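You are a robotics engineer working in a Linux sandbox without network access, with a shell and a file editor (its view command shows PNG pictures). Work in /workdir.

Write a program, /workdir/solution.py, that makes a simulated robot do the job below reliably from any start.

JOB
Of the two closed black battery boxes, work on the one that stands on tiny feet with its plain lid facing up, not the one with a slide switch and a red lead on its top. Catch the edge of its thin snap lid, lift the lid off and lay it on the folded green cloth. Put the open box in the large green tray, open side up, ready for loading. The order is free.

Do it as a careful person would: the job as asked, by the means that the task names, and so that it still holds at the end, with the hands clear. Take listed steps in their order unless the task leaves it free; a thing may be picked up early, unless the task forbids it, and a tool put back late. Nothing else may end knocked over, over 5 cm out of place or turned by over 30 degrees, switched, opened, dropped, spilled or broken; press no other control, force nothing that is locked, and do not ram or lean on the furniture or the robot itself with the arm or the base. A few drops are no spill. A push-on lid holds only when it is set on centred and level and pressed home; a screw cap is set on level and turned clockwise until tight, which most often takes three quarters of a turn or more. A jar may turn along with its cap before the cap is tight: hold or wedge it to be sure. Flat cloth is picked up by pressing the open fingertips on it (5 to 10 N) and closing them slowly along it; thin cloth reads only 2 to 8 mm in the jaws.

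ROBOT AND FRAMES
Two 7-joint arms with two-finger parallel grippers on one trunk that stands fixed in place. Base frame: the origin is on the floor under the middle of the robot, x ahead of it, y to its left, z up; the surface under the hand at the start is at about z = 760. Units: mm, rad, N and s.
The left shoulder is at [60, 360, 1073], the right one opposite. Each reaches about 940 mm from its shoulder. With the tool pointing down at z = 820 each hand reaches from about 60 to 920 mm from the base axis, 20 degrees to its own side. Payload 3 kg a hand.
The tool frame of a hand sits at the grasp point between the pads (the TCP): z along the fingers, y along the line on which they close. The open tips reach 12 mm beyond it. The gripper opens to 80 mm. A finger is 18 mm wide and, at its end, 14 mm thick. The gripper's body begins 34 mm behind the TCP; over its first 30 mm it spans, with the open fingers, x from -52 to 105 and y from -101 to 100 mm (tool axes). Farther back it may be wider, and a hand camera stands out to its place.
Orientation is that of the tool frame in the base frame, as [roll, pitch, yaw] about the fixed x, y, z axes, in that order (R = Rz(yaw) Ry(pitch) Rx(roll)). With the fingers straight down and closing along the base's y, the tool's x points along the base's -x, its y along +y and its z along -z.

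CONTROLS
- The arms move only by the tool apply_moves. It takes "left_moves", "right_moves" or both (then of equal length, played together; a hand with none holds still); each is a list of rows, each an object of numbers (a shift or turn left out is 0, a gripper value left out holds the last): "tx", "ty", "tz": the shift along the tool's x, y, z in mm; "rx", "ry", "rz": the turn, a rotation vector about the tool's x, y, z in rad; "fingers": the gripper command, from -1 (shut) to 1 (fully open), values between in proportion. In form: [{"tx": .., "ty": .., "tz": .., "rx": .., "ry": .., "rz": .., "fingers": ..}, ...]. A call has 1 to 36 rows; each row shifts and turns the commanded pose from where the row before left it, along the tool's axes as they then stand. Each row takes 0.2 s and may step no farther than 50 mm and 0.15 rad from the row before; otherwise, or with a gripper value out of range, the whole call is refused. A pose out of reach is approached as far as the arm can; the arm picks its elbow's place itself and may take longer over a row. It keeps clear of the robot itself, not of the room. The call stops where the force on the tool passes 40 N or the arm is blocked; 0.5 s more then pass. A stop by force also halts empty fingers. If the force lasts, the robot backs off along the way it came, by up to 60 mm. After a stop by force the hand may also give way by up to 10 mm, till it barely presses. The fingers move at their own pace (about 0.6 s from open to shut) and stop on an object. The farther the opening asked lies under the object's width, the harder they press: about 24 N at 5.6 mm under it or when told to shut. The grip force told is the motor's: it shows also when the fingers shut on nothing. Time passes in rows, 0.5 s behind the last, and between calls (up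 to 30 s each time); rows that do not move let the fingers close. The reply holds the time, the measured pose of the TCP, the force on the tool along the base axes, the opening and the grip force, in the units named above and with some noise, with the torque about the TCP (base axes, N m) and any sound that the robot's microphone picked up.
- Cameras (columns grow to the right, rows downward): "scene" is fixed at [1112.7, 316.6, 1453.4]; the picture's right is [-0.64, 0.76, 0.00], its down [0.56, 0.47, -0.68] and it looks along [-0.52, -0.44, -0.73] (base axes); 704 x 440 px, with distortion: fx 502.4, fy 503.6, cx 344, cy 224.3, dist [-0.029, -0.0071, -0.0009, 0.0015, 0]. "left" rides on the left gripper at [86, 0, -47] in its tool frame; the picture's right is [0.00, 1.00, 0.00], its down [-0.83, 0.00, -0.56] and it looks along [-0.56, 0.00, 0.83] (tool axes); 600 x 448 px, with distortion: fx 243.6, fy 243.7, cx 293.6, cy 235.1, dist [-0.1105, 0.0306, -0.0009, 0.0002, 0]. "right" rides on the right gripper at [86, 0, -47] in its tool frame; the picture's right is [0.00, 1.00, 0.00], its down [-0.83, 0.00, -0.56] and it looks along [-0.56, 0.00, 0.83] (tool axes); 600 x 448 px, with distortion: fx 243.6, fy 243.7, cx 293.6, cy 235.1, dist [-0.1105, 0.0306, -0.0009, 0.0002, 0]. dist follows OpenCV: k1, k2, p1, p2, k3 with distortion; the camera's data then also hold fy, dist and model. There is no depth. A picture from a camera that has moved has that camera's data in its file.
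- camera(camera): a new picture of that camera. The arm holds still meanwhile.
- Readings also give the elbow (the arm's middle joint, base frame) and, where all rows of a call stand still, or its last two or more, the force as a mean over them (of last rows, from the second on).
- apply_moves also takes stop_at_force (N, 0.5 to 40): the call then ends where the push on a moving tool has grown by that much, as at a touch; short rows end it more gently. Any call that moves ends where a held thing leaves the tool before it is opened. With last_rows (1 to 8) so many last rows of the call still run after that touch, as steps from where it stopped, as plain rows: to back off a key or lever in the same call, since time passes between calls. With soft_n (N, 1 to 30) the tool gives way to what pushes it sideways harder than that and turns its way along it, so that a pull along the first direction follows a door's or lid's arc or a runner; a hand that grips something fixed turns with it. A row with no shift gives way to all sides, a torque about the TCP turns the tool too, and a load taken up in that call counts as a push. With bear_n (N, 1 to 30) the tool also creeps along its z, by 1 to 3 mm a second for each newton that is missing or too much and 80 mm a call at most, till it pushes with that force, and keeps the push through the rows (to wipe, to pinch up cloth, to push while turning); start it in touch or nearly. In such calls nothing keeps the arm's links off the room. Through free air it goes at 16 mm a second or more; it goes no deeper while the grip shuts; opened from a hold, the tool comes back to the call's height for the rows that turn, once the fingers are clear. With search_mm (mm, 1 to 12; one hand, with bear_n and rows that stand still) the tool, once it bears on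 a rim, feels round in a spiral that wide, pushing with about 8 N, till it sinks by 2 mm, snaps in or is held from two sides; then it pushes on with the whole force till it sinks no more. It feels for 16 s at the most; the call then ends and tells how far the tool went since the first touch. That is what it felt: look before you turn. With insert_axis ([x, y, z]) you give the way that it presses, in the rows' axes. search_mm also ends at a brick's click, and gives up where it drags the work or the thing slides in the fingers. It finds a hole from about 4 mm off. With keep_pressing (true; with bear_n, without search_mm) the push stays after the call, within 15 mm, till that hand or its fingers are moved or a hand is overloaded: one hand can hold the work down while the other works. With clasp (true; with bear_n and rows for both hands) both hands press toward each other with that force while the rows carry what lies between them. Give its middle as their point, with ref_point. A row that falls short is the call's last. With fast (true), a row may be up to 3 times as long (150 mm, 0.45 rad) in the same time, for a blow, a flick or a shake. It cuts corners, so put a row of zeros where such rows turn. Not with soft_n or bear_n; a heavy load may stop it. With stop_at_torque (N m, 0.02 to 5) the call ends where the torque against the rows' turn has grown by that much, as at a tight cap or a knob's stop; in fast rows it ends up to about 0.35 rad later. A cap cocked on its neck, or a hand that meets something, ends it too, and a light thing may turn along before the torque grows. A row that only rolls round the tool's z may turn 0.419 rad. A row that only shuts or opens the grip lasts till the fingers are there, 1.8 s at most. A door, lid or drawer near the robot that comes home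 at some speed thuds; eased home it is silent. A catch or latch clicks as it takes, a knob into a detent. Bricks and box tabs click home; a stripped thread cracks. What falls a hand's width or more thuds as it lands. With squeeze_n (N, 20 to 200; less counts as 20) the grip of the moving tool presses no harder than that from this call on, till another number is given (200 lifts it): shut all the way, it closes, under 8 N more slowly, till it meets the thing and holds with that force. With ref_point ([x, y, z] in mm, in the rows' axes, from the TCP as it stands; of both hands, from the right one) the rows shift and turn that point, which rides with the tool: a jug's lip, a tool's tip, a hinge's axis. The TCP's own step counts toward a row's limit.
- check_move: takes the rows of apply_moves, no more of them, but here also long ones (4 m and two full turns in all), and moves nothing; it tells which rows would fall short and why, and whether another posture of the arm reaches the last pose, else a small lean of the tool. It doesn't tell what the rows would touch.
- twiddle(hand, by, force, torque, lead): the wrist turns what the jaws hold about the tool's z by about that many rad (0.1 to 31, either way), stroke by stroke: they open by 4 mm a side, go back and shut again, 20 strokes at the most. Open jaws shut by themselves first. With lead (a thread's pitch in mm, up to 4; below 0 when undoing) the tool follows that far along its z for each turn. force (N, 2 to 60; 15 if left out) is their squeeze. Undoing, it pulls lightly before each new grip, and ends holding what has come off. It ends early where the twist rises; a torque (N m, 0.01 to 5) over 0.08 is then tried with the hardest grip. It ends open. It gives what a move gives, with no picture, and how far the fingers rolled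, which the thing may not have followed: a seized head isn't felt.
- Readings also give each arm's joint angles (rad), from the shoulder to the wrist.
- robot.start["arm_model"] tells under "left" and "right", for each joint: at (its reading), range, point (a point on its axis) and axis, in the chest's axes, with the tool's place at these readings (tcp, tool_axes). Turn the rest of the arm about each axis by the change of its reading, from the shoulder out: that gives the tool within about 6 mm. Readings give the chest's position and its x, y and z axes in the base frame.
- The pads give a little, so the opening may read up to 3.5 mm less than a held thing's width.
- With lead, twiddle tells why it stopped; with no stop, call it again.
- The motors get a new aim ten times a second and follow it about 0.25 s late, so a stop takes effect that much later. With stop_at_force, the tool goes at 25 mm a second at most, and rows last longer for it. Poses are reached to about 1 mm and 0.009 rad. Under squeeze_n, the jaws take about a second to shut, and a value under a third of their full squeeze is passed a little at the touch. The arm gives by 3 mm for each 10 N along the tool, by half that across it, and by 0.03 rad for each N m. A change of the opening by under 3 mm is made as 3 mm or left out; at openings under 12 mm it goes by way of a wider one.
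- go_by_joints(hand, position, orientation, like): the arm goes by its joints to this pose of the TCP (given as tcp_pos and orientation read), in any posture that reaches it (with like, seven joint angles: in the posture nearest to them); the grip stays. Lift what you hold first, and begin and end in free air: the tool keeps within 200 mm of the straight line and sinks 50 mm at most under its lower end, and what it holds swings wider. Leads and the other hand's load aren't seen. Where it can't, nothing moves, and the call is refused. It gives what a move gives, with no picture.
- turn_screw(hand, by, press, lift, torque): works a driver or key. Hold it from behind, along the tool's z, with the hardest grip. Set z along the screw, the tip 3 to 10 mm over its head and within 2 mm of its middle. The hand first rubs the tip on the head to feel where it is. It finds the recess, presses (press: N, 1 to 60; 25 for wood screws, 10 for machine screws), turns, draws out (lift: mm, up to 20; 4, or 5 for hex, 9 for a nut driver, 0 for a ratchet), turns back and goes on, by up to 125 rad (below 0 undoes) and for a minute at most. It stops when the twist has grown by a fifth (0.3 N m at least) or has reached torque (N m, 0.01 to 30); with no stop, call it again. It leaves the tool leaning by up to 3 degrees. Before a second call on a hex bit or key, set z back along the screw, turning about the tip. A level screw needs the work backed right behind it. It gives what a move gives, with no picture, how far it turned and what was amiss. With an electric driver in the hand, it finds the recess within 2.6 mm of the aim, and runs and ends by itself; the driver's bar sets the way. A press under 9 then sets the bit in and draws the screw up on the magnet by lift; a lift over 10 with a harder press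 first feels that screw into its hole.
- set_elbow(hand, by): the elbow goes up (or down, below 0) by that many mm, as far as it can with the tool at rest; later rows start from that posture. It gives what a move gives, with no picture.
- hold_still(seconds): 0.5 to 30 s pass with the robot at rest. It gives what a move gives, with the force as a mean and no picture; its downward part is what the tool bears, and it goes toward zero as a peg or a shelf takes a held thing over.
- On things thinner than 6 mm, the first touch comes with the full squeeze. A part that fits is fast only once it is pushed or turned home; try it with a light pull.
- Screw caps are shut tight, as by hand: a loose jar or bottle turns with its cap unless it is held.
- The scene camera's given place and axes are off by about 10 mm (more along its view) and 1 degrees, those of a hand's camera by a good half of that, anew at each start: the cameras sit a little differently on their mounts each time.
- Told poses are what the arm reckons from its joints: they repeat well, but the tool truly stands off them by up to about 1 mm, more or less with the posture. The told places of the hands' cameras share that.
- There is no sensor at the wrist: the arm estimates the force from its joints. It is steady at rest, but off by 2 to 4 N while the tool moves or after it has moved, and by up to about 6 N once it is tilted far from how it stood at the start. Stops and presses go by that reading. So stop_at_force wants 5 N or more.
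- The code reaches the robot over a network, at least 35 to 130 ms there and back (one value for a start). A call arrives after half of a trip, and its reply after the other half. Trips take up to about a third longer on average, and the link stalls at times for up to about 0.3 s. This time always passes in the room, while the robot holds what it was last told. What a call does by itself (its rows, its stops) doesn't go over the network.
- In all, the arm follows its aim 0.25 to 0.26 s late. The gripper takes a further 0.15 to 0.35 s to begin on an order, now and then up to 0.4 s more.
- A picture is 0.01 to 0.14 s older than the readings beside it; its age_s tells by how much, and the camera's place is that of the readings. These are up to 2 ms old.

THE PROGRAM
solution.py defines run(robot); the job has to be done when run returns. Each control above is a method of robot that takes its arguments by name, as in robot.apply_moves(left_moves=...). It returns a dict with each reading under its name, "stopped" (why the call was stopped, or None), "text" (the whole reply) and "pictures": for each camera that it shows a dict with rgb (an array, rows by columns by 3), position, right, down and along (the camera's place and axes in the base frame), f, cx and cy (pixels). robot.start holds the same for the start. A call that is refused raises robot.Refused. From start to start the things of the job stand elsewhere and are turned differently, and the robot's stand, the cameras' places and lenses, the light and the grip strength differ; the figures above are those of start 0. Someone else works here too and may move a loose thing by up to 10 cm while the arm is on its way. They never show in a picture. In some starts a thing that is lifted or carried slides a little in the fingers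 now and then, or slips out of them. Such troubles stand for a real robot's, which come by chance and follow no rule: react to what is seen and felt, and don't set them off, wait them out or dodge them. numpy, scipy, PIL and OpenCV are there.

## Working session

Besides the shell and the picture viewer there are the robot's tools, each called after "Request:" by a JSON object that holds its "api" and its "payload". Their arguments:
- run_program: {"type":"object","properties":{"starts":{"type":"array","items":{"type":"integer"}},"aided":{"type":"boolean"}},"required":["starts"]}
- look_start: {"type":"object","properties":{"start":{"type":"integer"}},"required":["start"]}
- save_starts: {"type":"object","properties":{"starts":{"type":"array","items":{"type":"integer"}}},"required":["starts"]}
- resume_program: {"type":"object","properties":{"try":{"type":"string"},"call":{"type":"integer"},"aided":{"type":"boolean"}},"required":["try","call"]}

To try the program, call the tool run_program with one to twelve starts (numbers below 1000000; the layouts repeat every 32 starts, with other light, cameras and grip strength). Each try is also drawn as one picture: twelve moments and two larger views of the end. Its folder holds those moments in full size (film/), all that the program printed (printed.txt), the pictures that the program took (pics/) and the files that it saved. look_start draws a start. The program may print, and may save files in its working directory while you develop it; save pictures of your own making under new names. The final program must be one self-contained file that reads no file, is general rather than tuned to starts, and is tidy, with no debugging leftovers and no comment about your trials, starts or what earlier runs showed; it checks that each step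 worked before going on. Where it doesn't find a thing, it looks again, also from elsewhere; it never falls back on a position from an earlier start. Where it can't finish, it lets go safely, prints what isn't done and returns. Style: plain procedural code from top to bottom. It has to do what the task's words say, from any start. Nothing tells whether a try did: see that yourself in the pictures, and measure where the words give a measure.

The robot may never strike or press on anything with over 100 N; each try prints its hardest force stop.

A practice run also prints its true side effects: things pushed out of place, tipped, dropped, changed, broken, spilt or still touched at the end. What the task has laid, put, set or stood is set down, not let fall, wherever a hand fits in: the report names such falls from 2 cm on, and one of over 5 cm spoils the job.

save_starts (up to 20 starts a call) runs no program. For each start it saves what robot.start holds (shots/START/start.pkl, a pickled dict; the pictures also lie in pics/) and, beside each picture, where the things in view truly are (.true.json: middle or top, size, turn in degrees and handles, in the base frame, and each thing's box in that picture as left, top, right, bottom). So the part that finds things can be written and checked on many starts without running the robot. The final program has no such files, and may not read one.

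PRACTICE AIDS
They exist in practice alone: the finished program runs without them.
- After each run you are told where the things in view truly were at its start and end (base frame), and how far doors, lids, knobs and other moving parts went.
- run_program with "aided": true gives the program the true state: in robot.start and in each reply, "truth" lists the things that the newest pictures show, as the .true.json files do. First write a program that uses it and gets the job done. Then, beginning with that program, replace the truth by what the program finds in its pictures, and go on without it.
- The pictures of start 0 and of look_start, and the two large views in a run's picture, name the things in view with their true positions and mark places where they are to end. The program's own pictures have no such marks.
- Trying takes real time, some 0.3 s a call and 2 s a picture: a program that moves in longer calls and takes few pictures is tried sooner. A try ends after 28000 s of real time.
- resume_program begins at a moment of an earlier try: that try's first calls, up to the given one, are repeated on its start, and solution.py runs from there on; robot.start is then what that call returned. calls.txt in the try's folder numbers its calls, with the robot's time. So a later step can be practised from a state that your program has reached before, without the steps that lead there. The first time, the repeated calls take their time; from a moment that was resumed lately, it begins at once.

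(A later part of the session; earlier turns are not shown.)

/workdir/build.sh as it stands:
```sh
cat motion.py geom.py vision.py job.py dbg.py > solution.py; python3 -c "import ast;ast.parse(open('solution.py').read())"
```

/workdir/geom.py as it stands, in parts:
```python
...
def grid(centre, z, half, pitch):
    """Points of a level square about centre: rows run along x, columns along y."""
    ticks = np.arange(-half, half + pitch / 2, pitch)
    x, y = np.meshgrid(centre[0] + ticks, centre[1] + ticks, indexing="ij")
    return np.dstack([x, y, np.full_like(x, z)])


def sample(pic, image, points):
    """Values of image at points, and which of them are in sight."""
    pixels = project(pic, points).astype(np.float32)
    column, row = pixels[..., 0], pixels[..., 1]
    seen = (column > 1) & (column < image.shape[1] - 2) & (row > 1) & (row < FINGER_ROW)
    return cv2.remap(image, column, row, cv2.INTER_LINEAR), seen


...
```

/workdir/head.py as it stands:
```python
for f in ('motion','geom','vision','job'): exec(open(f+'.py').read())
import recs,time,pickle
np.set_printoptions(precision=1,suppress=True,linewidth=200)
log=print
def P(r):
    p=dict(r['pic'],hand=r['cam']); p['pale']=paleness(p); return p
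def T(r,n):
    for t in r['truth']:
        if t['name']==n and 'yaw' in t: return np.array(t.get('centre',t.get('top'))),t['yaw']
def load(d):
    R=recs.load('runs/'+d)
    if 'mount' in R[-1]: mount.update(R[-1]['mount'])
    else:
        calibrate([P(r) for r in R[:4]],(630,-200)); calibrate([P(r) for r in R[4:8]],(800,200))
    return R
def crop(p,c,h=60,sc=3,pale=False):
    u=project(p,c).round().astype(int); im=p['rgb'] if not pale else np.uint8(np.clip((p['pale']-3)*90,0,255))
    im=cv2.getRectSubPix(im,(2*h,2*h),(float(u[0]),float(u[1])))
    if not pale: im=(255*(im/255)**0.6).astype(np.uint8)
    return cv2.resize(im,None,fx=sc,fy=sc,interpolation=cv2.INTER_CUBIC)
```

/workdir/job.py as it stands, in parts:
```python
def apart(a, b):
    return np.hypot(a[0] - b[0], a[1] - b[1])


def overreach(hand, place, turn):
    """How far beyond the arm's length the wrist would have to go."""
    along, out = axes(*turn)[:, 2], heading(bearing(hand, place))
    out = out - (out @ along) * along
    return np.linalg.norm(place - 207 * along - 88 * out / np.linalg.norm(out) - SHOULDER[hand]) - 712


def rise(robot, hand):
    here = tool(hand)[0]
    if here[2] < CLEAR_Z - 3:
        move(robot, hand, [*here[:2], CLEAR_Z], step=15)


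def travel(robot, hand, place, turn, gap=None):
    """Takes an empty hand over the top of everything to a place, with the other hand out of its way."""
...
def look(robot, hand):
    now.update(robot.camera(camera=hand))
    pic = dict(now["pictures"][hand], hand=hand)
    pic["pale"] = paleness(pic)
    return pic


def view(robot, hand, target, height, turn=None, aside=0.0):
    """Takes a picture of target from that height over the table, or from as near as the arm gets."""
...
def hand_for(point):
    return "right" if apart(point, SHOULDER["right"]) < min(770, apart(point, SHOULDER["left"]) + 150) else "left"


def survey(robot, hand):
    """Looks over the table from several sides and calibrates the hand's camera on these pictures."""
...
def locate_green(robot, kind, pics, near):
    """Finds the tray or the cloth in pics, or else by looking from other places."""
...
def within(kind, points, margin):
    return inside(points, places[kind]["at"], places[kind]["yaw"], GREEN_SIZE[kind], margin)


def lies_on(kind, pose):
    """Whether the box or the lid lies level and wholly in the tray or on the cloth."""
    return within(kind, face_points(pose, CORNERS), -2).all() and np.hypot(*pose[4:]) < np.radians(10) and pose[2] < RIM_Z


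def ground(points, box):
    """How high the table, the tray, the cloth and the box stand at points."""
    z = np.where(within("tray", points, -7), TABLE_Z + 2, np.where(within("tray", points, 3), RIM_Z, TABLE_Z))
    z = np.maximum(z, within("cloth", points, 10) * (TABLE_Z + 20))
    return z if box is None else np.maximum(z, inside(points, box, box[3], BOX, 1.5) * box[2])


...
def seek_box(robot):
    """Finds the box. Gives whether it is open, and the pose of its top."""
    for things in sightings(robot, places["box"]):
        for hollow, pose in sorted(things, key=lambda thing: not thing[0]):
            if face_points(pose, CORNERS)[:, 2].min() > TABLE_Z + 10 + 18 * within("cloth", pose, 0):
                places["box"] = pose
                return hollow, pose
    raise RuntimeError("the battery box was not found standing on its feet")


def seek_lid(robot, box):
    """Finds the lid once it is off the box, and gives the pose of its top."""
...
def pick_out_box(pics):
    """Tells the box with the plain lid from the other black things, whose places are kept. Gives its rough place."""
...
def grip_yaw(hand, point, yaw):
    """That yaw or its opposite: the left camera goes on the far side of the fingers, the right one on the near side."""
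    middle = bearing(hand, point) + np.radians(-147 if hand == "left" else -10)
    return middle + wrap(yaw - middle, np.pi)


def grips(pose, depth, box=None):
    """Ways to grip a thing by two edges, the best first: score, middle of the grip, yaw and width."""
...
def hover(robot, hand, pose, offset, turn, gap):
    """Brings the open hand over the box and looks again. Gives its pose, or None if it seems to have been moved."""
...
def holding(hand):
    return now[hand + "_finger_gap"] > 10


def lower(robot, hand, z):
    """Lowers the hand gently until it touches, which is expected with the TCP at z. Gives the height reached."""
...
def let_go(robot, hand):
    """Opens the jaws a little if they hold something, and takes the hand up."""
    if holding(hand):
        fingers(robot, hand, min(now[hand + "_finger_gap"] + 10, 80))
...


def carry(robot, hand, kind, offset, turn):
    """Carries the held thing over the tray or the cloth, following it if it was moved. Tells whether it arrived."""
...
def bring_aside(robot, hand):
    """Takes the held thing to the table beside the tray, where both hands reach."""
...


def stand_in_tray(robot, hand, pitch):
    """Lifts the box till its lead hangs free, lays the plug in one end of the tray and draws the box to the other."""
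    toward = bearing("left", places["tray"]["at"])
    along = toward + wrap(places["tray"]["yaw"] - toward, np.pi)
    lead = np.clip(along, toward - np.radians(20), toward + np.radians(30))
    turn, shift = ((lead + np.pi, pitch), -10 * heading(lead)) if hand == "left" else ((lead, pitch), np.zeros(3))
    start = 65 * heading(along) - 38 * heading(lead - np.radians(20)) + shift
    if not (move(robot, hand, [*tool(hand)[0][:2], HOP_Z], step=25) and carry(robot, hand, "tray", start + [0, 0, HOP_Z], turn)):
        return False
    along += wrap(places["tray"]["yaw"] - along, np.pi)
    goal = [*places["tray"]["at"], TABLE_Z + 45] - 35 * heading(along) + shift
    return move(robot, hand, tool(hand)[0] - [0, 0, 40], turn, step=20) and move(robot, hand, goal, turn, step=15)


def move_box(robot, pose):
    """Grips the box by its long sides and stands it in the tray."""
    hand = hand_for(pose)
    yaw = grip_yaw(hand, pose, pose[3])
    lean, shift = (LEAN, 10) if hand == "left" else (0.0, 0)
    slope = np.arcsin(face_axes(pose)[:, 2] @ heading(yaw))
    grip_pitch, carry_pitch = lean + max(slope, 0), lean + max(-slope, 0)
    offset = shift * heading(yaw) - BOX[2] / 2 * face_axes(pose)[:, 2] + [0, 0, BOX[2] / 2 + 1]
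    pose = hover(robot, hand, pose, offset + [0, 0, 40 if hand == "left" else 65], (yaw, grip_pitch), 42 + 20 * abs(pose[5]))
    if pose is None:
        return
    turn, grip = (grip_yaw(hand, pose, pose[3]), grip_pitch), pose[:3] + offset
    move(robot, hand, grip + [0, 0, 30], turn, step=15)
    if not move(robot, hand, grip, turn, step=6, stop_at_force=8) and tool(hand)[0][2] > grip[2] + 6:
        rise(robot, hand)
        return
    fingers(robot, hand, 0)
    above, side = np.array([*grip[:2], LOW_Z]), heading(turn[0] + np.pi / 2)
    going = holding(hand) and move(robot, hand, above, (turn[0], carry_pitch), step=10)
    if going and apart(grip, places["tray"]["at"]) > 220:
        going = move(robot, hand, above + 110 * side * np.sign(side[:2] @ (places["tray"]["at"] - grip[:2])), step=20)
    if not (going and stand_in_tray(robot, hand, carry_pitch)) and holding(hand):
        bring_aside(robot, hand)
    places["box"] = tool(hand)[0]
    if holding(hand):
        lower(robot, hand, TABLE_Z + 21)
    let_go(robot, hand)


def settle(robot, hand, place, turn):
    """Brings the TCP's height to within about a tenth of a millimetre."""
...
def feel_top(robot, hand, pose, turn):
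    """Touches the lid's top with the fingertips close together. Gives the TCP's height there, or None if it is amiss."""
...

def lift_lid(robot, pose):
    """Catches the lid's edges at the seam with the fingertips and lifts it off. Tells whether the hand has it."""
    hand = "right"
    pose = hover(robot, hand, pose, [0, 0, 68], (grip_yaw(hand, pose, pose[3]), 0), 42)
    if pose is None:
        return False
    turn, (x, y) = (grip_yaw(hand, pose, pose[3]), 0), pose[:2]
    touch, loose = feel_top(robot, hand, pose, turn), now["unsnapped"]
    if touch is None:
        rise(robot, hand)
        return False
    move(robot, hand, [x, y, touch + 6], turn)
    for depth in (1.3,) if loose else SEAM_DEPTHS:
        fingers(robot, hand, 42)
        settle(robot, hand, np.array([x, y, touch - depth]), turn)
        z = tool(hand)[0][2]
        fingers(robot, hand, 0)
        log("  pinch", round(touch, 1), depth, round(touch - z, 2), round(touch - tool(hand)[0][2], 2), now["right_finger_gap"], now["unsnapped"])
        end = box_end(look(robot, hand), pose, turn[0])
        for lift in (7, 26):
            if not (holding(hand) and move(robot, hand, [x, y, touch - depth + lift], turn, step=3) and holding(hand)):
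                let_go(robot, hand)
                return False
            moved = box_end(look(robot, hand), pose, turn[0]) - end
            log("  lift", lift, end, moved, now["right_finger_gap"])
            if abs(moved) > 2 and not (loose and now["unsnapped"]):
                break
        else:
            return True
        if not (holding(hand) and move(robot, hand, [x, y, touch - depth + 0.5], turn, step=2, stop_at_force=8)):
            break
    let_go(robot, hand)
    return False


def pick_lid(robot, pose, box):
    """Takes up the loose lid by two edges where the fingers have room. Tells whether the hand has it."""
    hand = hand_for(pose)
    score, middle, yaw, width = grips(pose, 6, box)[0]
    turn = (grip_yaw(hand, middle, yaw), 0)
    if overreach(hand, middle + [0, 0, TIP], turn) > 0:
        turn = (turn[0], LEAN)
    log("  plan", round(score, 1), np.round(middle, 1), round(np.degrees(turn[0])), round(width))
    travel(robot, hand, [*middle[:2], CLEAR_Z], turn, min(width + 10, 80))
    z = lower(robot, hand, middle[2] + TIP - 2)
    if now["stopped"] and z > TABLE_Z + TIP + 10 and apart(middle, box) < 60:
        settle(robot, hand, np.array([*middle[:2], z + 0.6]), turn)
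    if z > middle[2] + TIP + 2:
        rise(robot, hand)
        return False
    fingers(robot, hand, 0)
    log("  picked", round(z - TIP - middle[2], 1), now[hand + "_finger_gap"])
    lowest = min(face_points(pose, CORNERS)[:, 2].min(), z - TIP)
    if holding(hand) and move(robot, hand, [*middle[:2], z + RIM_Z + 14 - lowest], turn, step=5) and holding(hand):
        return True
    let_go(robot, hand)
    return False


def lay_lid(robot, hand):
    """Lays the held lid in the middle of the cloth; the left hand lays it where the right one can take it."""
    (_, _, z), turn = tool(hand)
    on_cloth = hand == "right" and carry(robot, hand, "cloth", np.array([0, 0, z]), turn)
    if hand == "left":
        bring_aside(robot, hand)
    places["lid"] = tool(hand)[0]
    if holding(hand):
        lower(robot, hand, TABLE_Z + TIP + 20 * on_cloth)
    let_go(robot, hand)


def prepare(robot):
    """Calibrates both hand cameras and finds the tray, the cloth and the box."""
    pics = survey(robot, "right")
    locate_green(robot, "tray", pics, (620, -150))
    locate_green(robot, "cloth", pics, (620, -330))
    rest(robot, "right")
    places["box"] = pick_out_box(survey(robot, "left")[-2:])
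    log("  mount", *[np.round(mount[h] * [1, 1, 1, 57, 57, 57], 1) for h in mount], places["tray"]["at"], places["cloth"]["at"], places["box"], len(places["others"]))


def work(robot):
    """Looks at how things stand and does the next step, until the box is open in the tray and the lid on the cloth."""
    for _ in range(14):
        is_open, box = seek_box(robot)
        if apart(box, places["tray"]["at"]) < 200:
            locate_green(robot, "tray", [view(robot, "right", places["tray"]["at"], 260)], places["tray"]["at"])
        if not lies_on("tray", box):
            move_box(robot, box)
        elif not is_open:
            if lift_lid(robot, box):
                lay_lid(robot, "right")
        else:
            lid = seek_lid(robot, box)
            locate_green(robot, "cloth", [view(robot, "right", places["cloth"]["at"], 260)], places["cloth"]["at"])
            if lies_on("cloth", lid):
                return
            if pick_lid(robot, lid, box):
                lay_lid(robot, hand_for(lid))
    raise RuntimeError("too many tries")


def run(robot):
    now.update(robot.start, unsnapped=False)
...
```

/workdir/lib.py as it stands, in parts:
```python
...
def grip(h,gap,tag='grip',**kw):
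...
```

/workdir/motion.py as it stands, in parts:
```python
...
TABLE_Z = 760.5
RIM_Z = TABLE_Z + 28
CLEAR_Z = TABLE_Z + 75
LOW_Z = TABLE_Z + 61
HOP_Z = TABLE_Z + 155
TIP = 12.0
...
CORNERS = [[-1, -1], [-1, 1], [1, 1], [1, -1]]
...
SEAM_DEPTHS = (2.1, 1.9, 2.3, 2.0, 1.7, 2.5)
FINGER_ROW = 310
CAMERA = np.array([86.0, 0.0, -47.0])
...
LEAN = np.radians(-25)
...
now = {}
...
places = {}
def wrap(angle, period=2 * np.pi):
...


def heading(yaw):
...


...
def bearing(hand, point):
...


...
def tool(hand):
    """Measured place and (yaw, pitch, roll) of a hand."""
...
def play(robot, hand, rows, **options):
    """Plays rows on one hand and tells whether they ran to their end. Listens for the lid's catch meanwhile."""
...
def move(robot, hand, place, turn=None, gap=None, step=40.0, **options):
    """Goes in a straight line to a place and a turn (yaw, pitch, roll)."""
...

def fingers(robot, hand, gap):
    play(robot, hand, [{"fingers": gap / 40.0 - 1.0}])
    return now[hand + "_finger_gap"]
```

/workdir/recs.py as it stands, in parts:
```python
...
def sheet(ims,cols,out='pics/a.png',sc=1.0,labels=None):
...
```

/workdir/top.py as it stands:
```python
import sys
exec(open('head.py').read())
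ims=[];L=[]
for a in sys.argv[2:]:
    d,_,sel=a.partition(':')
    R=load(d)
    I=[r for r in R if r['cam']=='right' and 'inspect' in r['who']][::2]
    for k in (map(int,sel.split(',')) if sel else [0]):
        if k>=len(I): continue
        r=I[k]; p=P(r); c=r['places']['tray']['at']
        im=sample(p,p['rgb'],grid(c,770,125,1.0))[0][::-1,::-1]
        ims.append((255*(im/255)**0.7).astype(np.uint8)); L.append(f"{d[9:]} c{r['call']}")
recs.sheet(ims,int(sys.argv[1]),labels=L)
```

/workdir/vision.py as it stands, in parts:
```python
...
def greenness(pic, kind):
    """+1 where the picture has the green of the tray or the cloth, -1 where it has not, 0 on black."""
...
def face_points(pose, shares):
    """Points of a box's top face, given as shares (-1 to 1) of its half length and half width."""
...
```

View /workdir/pics/a.png

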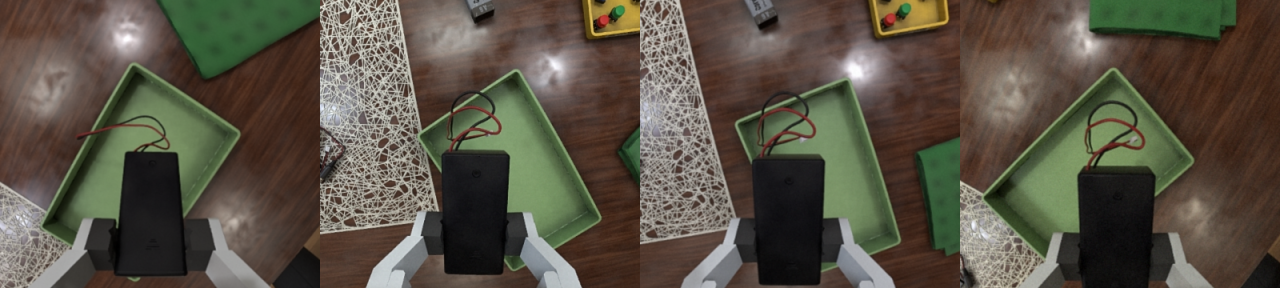

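```bash
cd /workdir && grep -E 'PIC.*lift_lid ' runs/024_start13/log.txt | tr -d "'" | cut -c1-100 | sed -n 1,8p;  grep -E 'PIC.*lift_lid ' runs/024_start25/log.txt | tr -d "'"| cut -c1-100 | sed -n 1,4p; python3 - <<'E'
exec(open('head.py').read())
ims=[];L=[]
R=load('024_start13')
Q=[r for r in R if r['who']=='lift_lid']
for r in Q[:5]: ims.append(r['pic']['rgb'][170:400,190:410]); L.append(r['call'])
R2=load('024_start25')
Q=[r for r in R2 if r['who']=='lift_lid']
for r in Q[:2]+Q[-3:]: ims.append(r['pic']['rgb'][170:400,190:410]); L.append(r['call'])
for r in [r for r in R if 150<r['call']<172][:5]: ims.append(cv2.resize(r['pic']['rgb'][:,70:520],(220,230),interpolation=cv2.INTER_AREA)); L.append(r['call'])
recs.sheet([(255*(i/255)**0.7).astype(np.uint8) for i in ims],5,sc=1.15,labels=L)
E
```

```text
61 PIC 16 r lift_lid (box, [631, -56, 771], -148, 0) (box lid, [631, -56, 780], -148, 0)
63 PIC 17 r lift_lid (box, [630, -55, 777], -148, 0) (box lid, [630, -55, 787], -149, 0)
70 PIC 18 r lift_lid (box, [630, -56, 771], -148, 0) (box lid, [630, -56, 780], -148, 0)
72 PIC 19 r lift_lid (box, [631, -56, 771], -149, 0) (box lid, [631, -57, 787], -148, 0)
74 PIC 20 r lift_lid (box, [631, -56, 771], -149, 0) (box lid, [631, -56, 807], -148, 0)
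86 PIC 21 r lift_lid (box, [630, -56, 771], -148, 1) (box lid, [631, -56, 782], -148, 0)
88 PIC 22 r lift_lid (box, [630, -57, 778], -148, 1) (box lid, [631, -57, 789], -148, 0)
94 PIC 23 r lift_lid (box, [631, -57, 771], -149, 0) (box lid, [631, -57, 781], -148, 0)
55 PIC 16 r lift_lid (box, [629, -95, 772], -152, 3) (box lid, [629, -95, 782], -151, 3)
57 PIC 17 r lift_lid (box, [629, -95, 777], -152, 2) (box lid, [629, -95, 788], -152, 2)
62 PIC 18 r lift_lid (box, [629, -95, 772], -152, 3) (box lid, [629, -95, 783], -151, 3)
64 PIC 19 r lift_lid (box, [630, -95, 779], -151, 2) (box lid, [630, -95, 789], -151, 2)
```

View /workdir/pics/a.png

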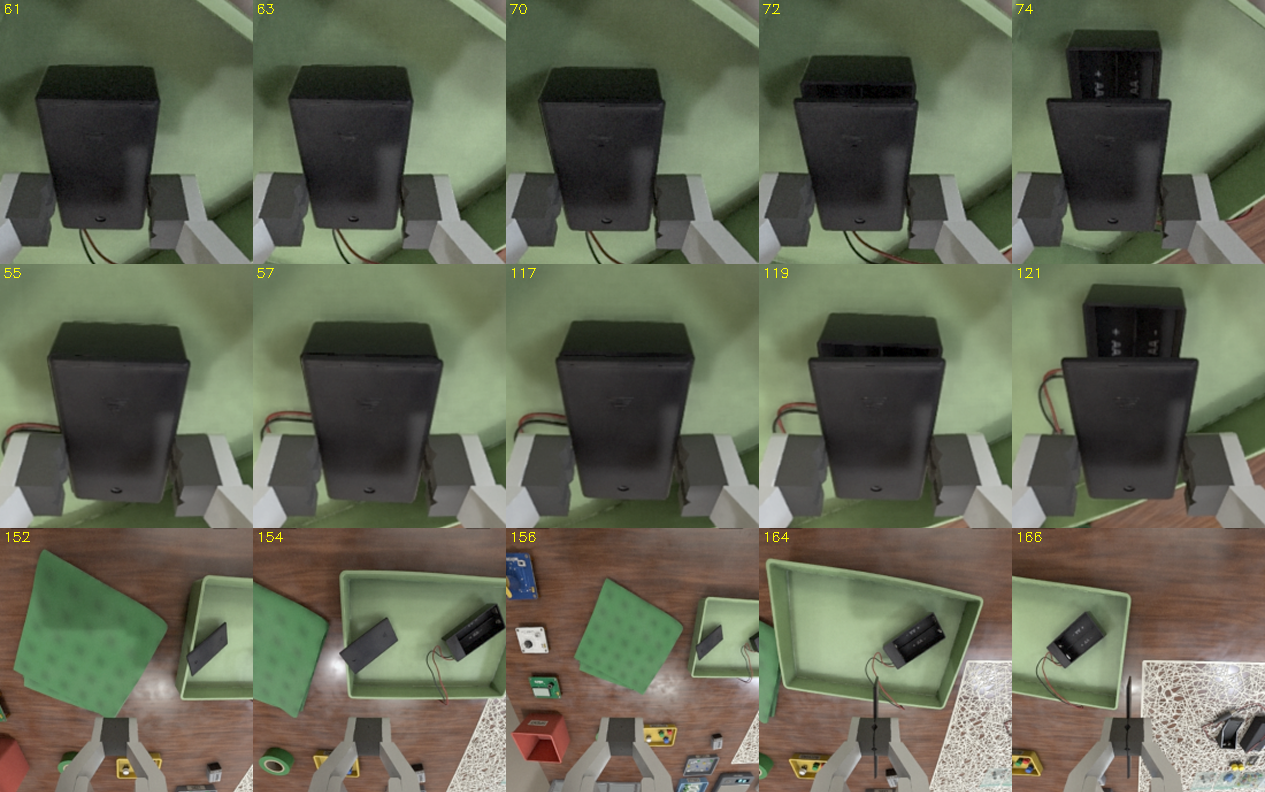

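```bash
cd /workdir
grep -h 'l move_box/lower' runs/024_start{17,20,25,13}/log.txt | cut -c1-110 | awk 'NR%2==0' | head -5
python3 - <<'E'
exec(open('head.py').read())
R=load('024_start13'); print([ (r['call'],r['places']['tray']['at'],round(np.degrees(r['places']['tray']['yaw']))) for r in R if r['call'] in (146,152,156,164,173)])
j=open('job.py').read()
def sub(a,b,n=1):
    global j
    assert j.count(a)>=1,a
    j=j.replace(a,b)
def fn(name,new):
    global j
    i=j.index('def '+name+'('); k=j.find('\n\n\ndef ',i)
    j=j[:i]+new.strip('\n')+(j[k:] if k>0 else '\n')
fn('grips','''
def best_grip(pose, box):
    """The two edges of the lid that the fingers can best get down beside. Gives a score, their middle, yaw and distance."""
    found = []
    for ends in [[[s, -1], [s, 1]] for s in np.linspace(-0.7, 0.7, 11)] + [[[-1, s], [1, s]] for s in (-0.5, 0, 0.5)]:
        first, second = face_points(pose, ends)
        span = second - first
        yaw = np.arctan2(span[1], span[0]) + np.pi / 2
        finger = np.array([[*(edge + way * out * heading(yaw - np.pi / 2) + side * heading(yaw))[:2], up]
                           for edge, way in ((first, -1), (second, 1)) for out, up in FINGER_SHAPE for side in (-10, 0, 10)])
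        bite = min(min(first[2], second[2]) - (ground(finger, box) - finger[:, 2]).max(), 5)
        score = bite - abs(span[2]) / 3 - np.abs(np.sum(ends, 0)).sum() - apart(first, second) / 70
        found.append((score, (first + second) / 2, yaw, apart(first, second)))
    return max(found, key=lambda grip: grip[0])
''')
sub('grips(pose, 6, box)[0]','best_grip(pose, box)')
sub('''    return z if box is None else np.maximum(z, inside''','''    return np.maximum(z, inside''')
sub('_finger_gap"] > 10','_finger_gap"] > 0.6')
fn('stand_in_tray','''
def stand_in_tray(robot, hand, pitch):
    """Lifts the box till its lead hangs free, lays the plug in one end of the tray and draws the box to the other."""
    flipped = np.cos(tool(hand)[1][0] - places["lead"]) < 0
    toward = bearing("left", places["tray"]["at"]) + np.radians(25) if hand == "left" else np.radians(25) - np.pi * flipped
    along = toward + wrap(places["tray"]["yaw"] - toward, np.pi)
    lead = along - np.radians(15)
    if hand == "left":
        lead = np.clip(lead, toward - np.radians(75), toward + np.radians(15))
    turn = (lead + np.pi * (flipped or hand == "left"), pitch)
    shift = 10 * heading(turn[0]) * (hand == "left")
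    start = 70 * heading(along) + 15 * heading(along + np.pi / 2) - 36 * heading(lead) + shift
    places["lead"] = lead
    if not (move(robot, hand, [*tool(hand)[0][:2], HOP_Z], step=25) and carry(robot, hand, "tray", start + [0, 0, HOP_Z], turn)):
        return False
    along += wrap(places["tray"]["yaw"] - along, np.pi)
    goal = [*places["tray"]["at"], TABLE_Z + 45] - 35 * heading(along) - 8 * heading(lead) + shift
    return move(robot, hand, tool(hand)[0] - [0, 0, 50], turn, step=20) and move(robot, hand, goal, turn, step=15)
''')
fn('box_end','''
def dark_rows(pic):
    """How many picture rows the held lid and the box under it cover in front of the fingers."""
    strip = np.median(pic["pale"][285:160:-1, round(pic["cx"]) - 12:round(pic["cx"]) + 13], 1)
    return np.argmax(strip > (strip[:15].mean() + np.percentile(strip, 85)) / 2 + 0.1)
''')
fn('lift_lid','''
def lift_lid(robot, pose):
    """Catches the lid's edges at the seam with the fingertips and lifts it off. Tells whether the hand has it."""
    hand = "right"
    pose = hover(robot, hand, pose, [0, 0, 68], (grip_yaw(hand, pose, pose[3]), 0), 42)
    if pose is None:
        return False
    turn, (x, y) = (grip_yaw(hand, pose, pose[3]), 0), pose[:2]
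    touch = feel_top(robot, hand, pose, turn)
    if touch is None:
        rise(robot, hand)
        return False
    move(robot, hand, [x, y, touch + 6], turn)
    seam, loose = list(SEAM_DEPTHS), list(LOOSE_DEPTHS)
    while seam:
        lies_loose = now["unsnapped"] and len(loose) > 0
        depth = (loose if lies_loose else seam).pop(0)
        fingers(robot, hand, 42)
        settle(robot, hand, np.array([x, y, touch - depth]), turn)
        z = tool(hand)[0][2]
        fingers(robot, hand, 0)
        log("  pinch", round(touch, 1), depth, round(touch - z, 2), round(touch - tool(hand)[0][2], 2), now["right_finger_gap"], now["unsnapped"])
        before = dark_rows(look(robot, hand))
        for lift in (26,) if lies_loose else (9, 26):
            if not (holding(hand) and move(robot, hand, [x, y, touch - depth + lift], turn, step=3) and holding(hand)):
                return holding(hand)
            grown = dark_rows(look(robot, hand)) - before
            log("  lift", lift, before, grown, now["right_finger_gap"])
            if grown < 4:
                break
        else:
            return holding(hand)
        if not (holding(hand) and move(robot, hand, [x, y, touch - depth + 0.5], turn, step=2, stop_at_force=8)):
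            break
    let_go(robot, hand)
    return False
''')
fn('pick_lid','''
def pick_lid(robot, pose, box):
    """Takes up the loose lid by two edges where the fingers have room. Tells whether the hand has it."""
    hand = hand_for(pose)
    score, middle, yaw, width = best_grip(pose, box)
    turn = (grip_yaw(hand, middle, yaw), 0)
    if overreach(hand, middle + [0, 0, TIP], turn) > 0:
        turn = (turn[0], LEAN)
    log("  plan", round(score, 1), np.round(middle, 1), round(np.degrees(turn[0])), round(width))
    travel(robot, hand, [*middle[:2], CLEAR_Z], turn, min(width + 10, 80))
    z = lower(robot, hand, middle[2] + TIP)
    if z > middle[2] + TIP + 2:
        return False
    if now["stopped"] and z > TABLE_Z + TIP + 10 and apart(middle, box) < 60:
        settle(robot, hand, np.array([*middle[:2], z + 0.6]), turn)
    play(robot, hand, [{"fingers": -1}], squeeze_n=20)
    log("  picked", round(z - TIP - middle[2], 1), now[hand + "_finger_gap"])
    lowest = min(face_points(pose, CORNERS)[:, 2].min(), z - TIP)
    if holding(hand):
        move(robot, hand, [*middle[:2], z + RIM_Z + 14 - lowest], turn, step=5)
    return holding(hand)
''')
fn('lay_lid','''
def lay_lid(robot, hand):
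    """Lays the held lid in the middle of the cloth; the left hand lays it where the right one can take it."""
    (_, _, z), turn = tool(hand)
    arrived = False
    for _ in range(2):
        if holding(hand) and not arrived:
            on_edge = now[hand + "_finger_gap"] < 10
            height = np.array([0, 0, max(z, RIM_Z + TIP + 14) + 35 * on_edge])
            if height[2] > tool(hand)[0][2] + 3:
                move(robot, hand, [*tool(hand)[0][:2], height[2]], turn, step=10)
            arrived = carry(robot, hand, "cloth", height, turn) if hand == "right" else bring_aside(robot, hand)
    places["lid"] = tool(hand)[0]
    if holding(hand):
        lower(robot, hand, TABLE_Z + TIP + 20 * within("cloth", places["lid"], 0))
    let_go(robot, hand)
''')
sub('''        z = tool(hand)[0][2]
        fingers(robot, hand, 0)
''','''        z = tool(hand)[0][2]
        fingers(robot, hand, 0, squeeze_n=200)
''')
sub('play(robot, hand, [{"fingers": -1}], squeeze_n=20)','fingers(robot, hand, 0, squeeze_n=20)')
sub('''    fingers(robot, hand, 0)
    above''','''    fingers(robot, hand, 0, squeeze_n=200)
    above''')
fn('work','''
def work(robot):
    """Looks at how things stand and does the next step, until the box is open in the tray and the lid on the cloth."""
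    for _ in range(16):
        is_open, box = seek_box(robot)
        if apart(box, places["tray"]["at"]) < 200:
            locate_green(robot, "tray", [view(robot, "right", places["tray"]["at"], 260)], places["tray"]["at"])
        if is_open:
            lid = seek_lid(robot, box)
            locate_green(robot, "cloth", [view(robot, "right", places["cloth"]["at"], 260)], places["cloth"]["at"])
            if not lies_on("cloth", lid):
                if pick_lid(robot, lid, box):
                    lay_lid(robot, hand_for(lid))
                    continue
            elif lies_on("tray", box):
                return
        if not lies_on("tray", box):
            move_box(robot, box)
        elif not is_open and lift_lid(robot, box):
            lay_lid(robot, "right")
    raise RuntimeError("too many tries")
''')
sub('''                places["box"] = pose
''','''                places["box"] = pose
                places["lead"] += wrap(pose[3] - places["lead"], np.pi)
''')
sub('''    places["box"] = pick_out_box(survey(robot, "left")[-2:])
''','''    places["box"] = pick_out_box(survey(robot, "left")[-2:])
    places["lead"] = 0.0
''')
open('job.py','w').write(j)
m=open('motion.py').read()
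m=m.replace('HOP_Z = TABLE_Z + 155','HOP_Z = TABLE_Z + 170').replace('FINGER_ROW = 310','LOOSE_DEPTHS = (1.3, 0.8)\nFINGER_SHAPE = ((1, 0), (7, 0), (14, 0), (21, 0), (28, 15), (35, 27))\nFINGER_ROW = 310')
m=m.replace('''def fingers(robot, hand, gap):
    play(robot, hand, [{"fingers": gap / 40.0 - 1.0}])
    return now[hand + "_finger_gap"]''','''def fingers(robot, hand, gap, **options):
    play(robot, hand, [{"fingers": gap / 40.0 - 1.0}], **options)''')
open('motion.py','w').write(m)
E
./build.sh; python3 - <<'E'
exec(open('head.py').read())
for d in ('024_start13','024_start25','014_start11','014_start15','014_start20','021_start13'):
    R=load(d); o=[]
    for r in R:
        if r['who']=='lift_lid':
            b=T(r,'footed battery box'); o.append(f"{dark_rows(P(r))}({r['read']['right_tcp_pos'][2]:.0f}/{b[0][2]:.0f})" if b else '?')
    print(d,' '.join(o[:13]))
E
```

```text
35 l move_box/lower 60.0 [611.7, -156.1, 780.8] [-3.136, -0.436, -0.187] [-1.3, 0.1, -1.2] g 32.7 21.6  the fo
36 l move_box/lower 69.8 [654.8, -210.2, 777.4] [3.138, -0.431, -0.209] [-0.4, -0.3, 2.5] g 32.5 36.3 
35 l move_box/lower 62.0 [624.4, -85.8, 780.1] [3.14, -0.435, -1.063] [-0.9, 1.4, 1.7] g 32.5 39.1  the force 
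35 l move_box/lower 60.6 [626.0, -44.7, 787.3] [-3.138, -0.445, -1.019] [-0.8, -0.4, 2.6] g 32.3 42.6  the for
[(146, array([645.5, -97.5]), 90), (152, array([645.5, -97.5]), 90), (156, array([645.5, -97.5]), 90), (164, array([645.5, -97.5]), 90), (173, array([ 633.7, -117. ]), 82)]Traceback (most recent call last):
  File "<stdin>", line 6, in <module>
KeyError: 'right_tcp_pos'
```

```bash
cd /workdir && python3 - <<'E'
exec(open('head.py').read())
for d in ('024_start13','024_start25','014_start11','014_start15','014_start20','021_start13'):
    R=load(d); o=[]
    for r in R:
        if r['who']=='lift_lid':
            b=T(r,'footed battery box'); o.append(f"{dark_rows(P(r))}({r['pic']['position'][2]-47:.0f}/{b[0][2]:.0f})" if b else '?')
    print(d,' '.join(o[:11]))
ims=[]
for s in (13,17,20,25):
    R=load(f'024_start{s}'); o=[]
    for a,b in zip(R,R[1:]):
        if 'locate_green' in a['who'] or 'carry' in a['who']:
            t=T(a,'kit tray'); 
            if t: o.append(f"c{a['call']}{a['cam'][0]}:{b['places']['tray']['at']-t[0][:2]},{wrap(np.degrees(b['places']['tray']['yaw'])-t[1],180):.0f}")
            if s==13 and a['call'] in (45,127,150) or s==25 and a['call']<50 and a['cam']=='right':
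                p=P(a); g=grid(t[0],786.5,140,1.0); ims+=[sample(p,p['rgb'],g)[0],np.uint8(127+127*sample(p,greenness(p,'tray'),g)[0])]
    print(s,' '.join(o))
recs.sheet(ims,4)
E
```

```text
024_start13 58(792/771) 58(798/777) 56(792/771) 67(798/771) 89(818/771) 56(792/771) 56(798/778) 56(792/771) 64(798/771) 86(818/771) 56(792/771)
024_start25 64(792/772) 66(798/777) 63(792/772) 63(799/779) 61(792/772) 61(798/778) 58(792/772) 58(798/779) 60(792/772) 59(799/780) 56(791/772)
014_start11 44(791/771) 45(798/778) 45(790/771) 46(797/778) 44(790/771) 45(796/777) 42(790/771) 41(797/777) 43(790/771) 44(796/778) 46(792/771)
014_start15 52(791/771) 53(798/778) 53(791/771) 53(799/778) 53(792/771) 53(799/777) 53(792/771) 53(799/778) 52(793/771) 52(801/778) 53(792/771)
014_start20 63(790/771) 71(796/771) 94(816/771) 67(789/771) 67(796/778) 63(790/771) 63(797/778) 75(790/771) 75(796/777) 85(790/771) 61(796/771)
021_start13 47(792/771) 57(798/771) 79(819/771)
13 c31l:[-2.5  1.5],0 c182r:[ 0.7 -1. ],1
17 c31l:[ 0.6 -1.8],0 c64r:[-0.7  0.9],0
20 c32l:[-0.2  1.2],-1 c62r:[-1.2 -0.8],-1
25 c31l:[-0.2 -0.1],-1 c123r:[-0.2 -0.1],-1Traceback (most recent call last):
  File "<stdin>", line 18, in <module>
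  File "/workdir/recs.py", line 10, in sheet
    H=max(i.shape[0] for i in ims);W=max(i.shape[1] for i in ims); rows=(len(ims)+cols-1)//cols
ValueError: max() iterable argument is empty
```

View /workdir/pics/a.png

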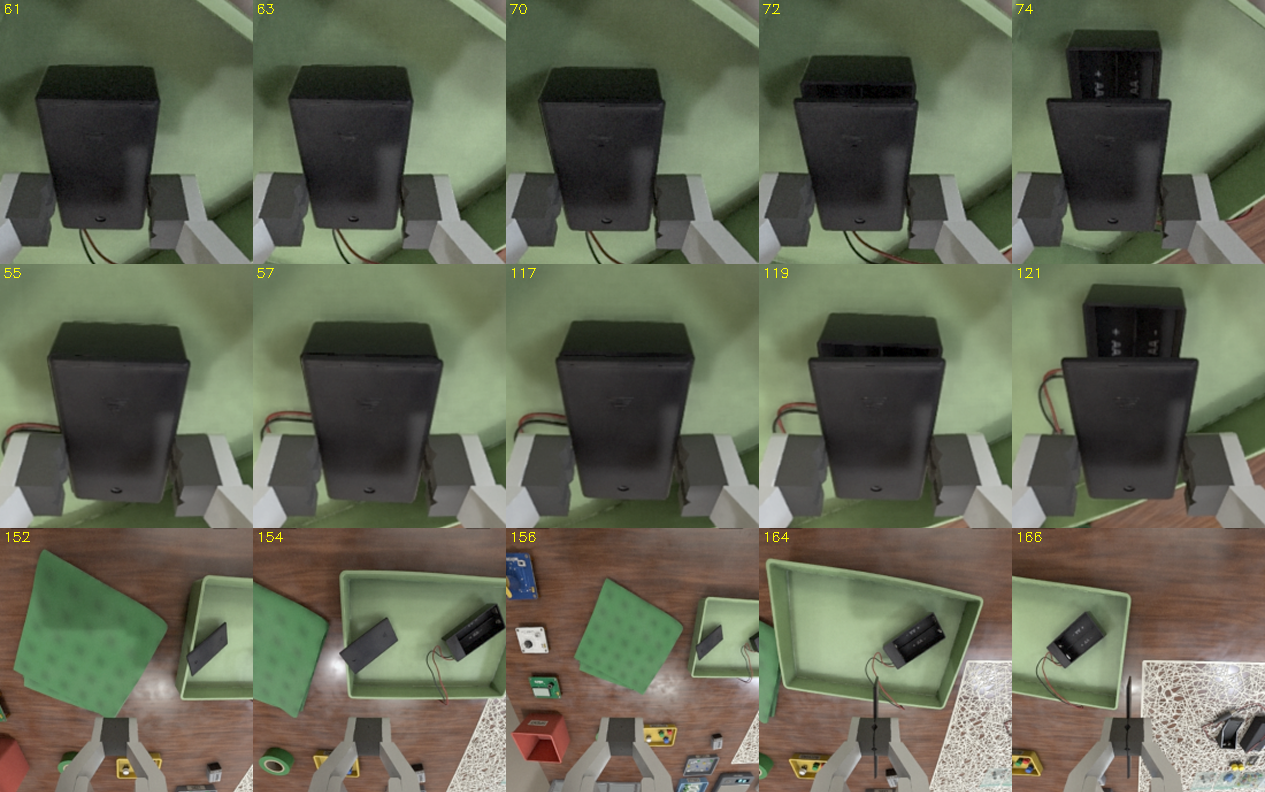

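```bash
cd /workdir && ls && wc -l *.py
```

```text
aided.py
bak
brief.sh
build.sh
dbg.py
e1.py
e2.py
e3.py
e4.py
e5.py
geom.py
head.py
job.py
last.sh
lib.py
logs.sh
mk.sh
mkx.sh
mont.py
motion.py
mounts011.pkl
pics
recs.py
runs
shots
solution.py
start0
sum.sh
t_cal.py
t_cast.py
t_col.py
t_find.py
t_open.py
t_ov.py
t_st.py
t_vis.py
top.py
truth.py
vision.py
x1.py
x2.py
x3.py
x4.py
    81 aided.py
    39 dbg.py
    24 e1.py
    36 e2.py
    34 e3.py
    31 e4.py
    35 e5.py
    87 geom.py
    20 head.py
   443 job.py
    68 lib.py
    17 mont.py
   100 motion.py
    24 recs.py
   800 solution.py
    12 t_cal.py
    22 t_cast.py
    16 t_col.py
    19 t_find.py
    15 t_open.py
    18 t_ov.py
    14 t_st.py
     7 t_vis.py
    13 top.py
    19 truth.py
   131 vision.py
    21 x1.py
    15 x2.py
     9 x3.py
    27 x4.py
  2197 total
```

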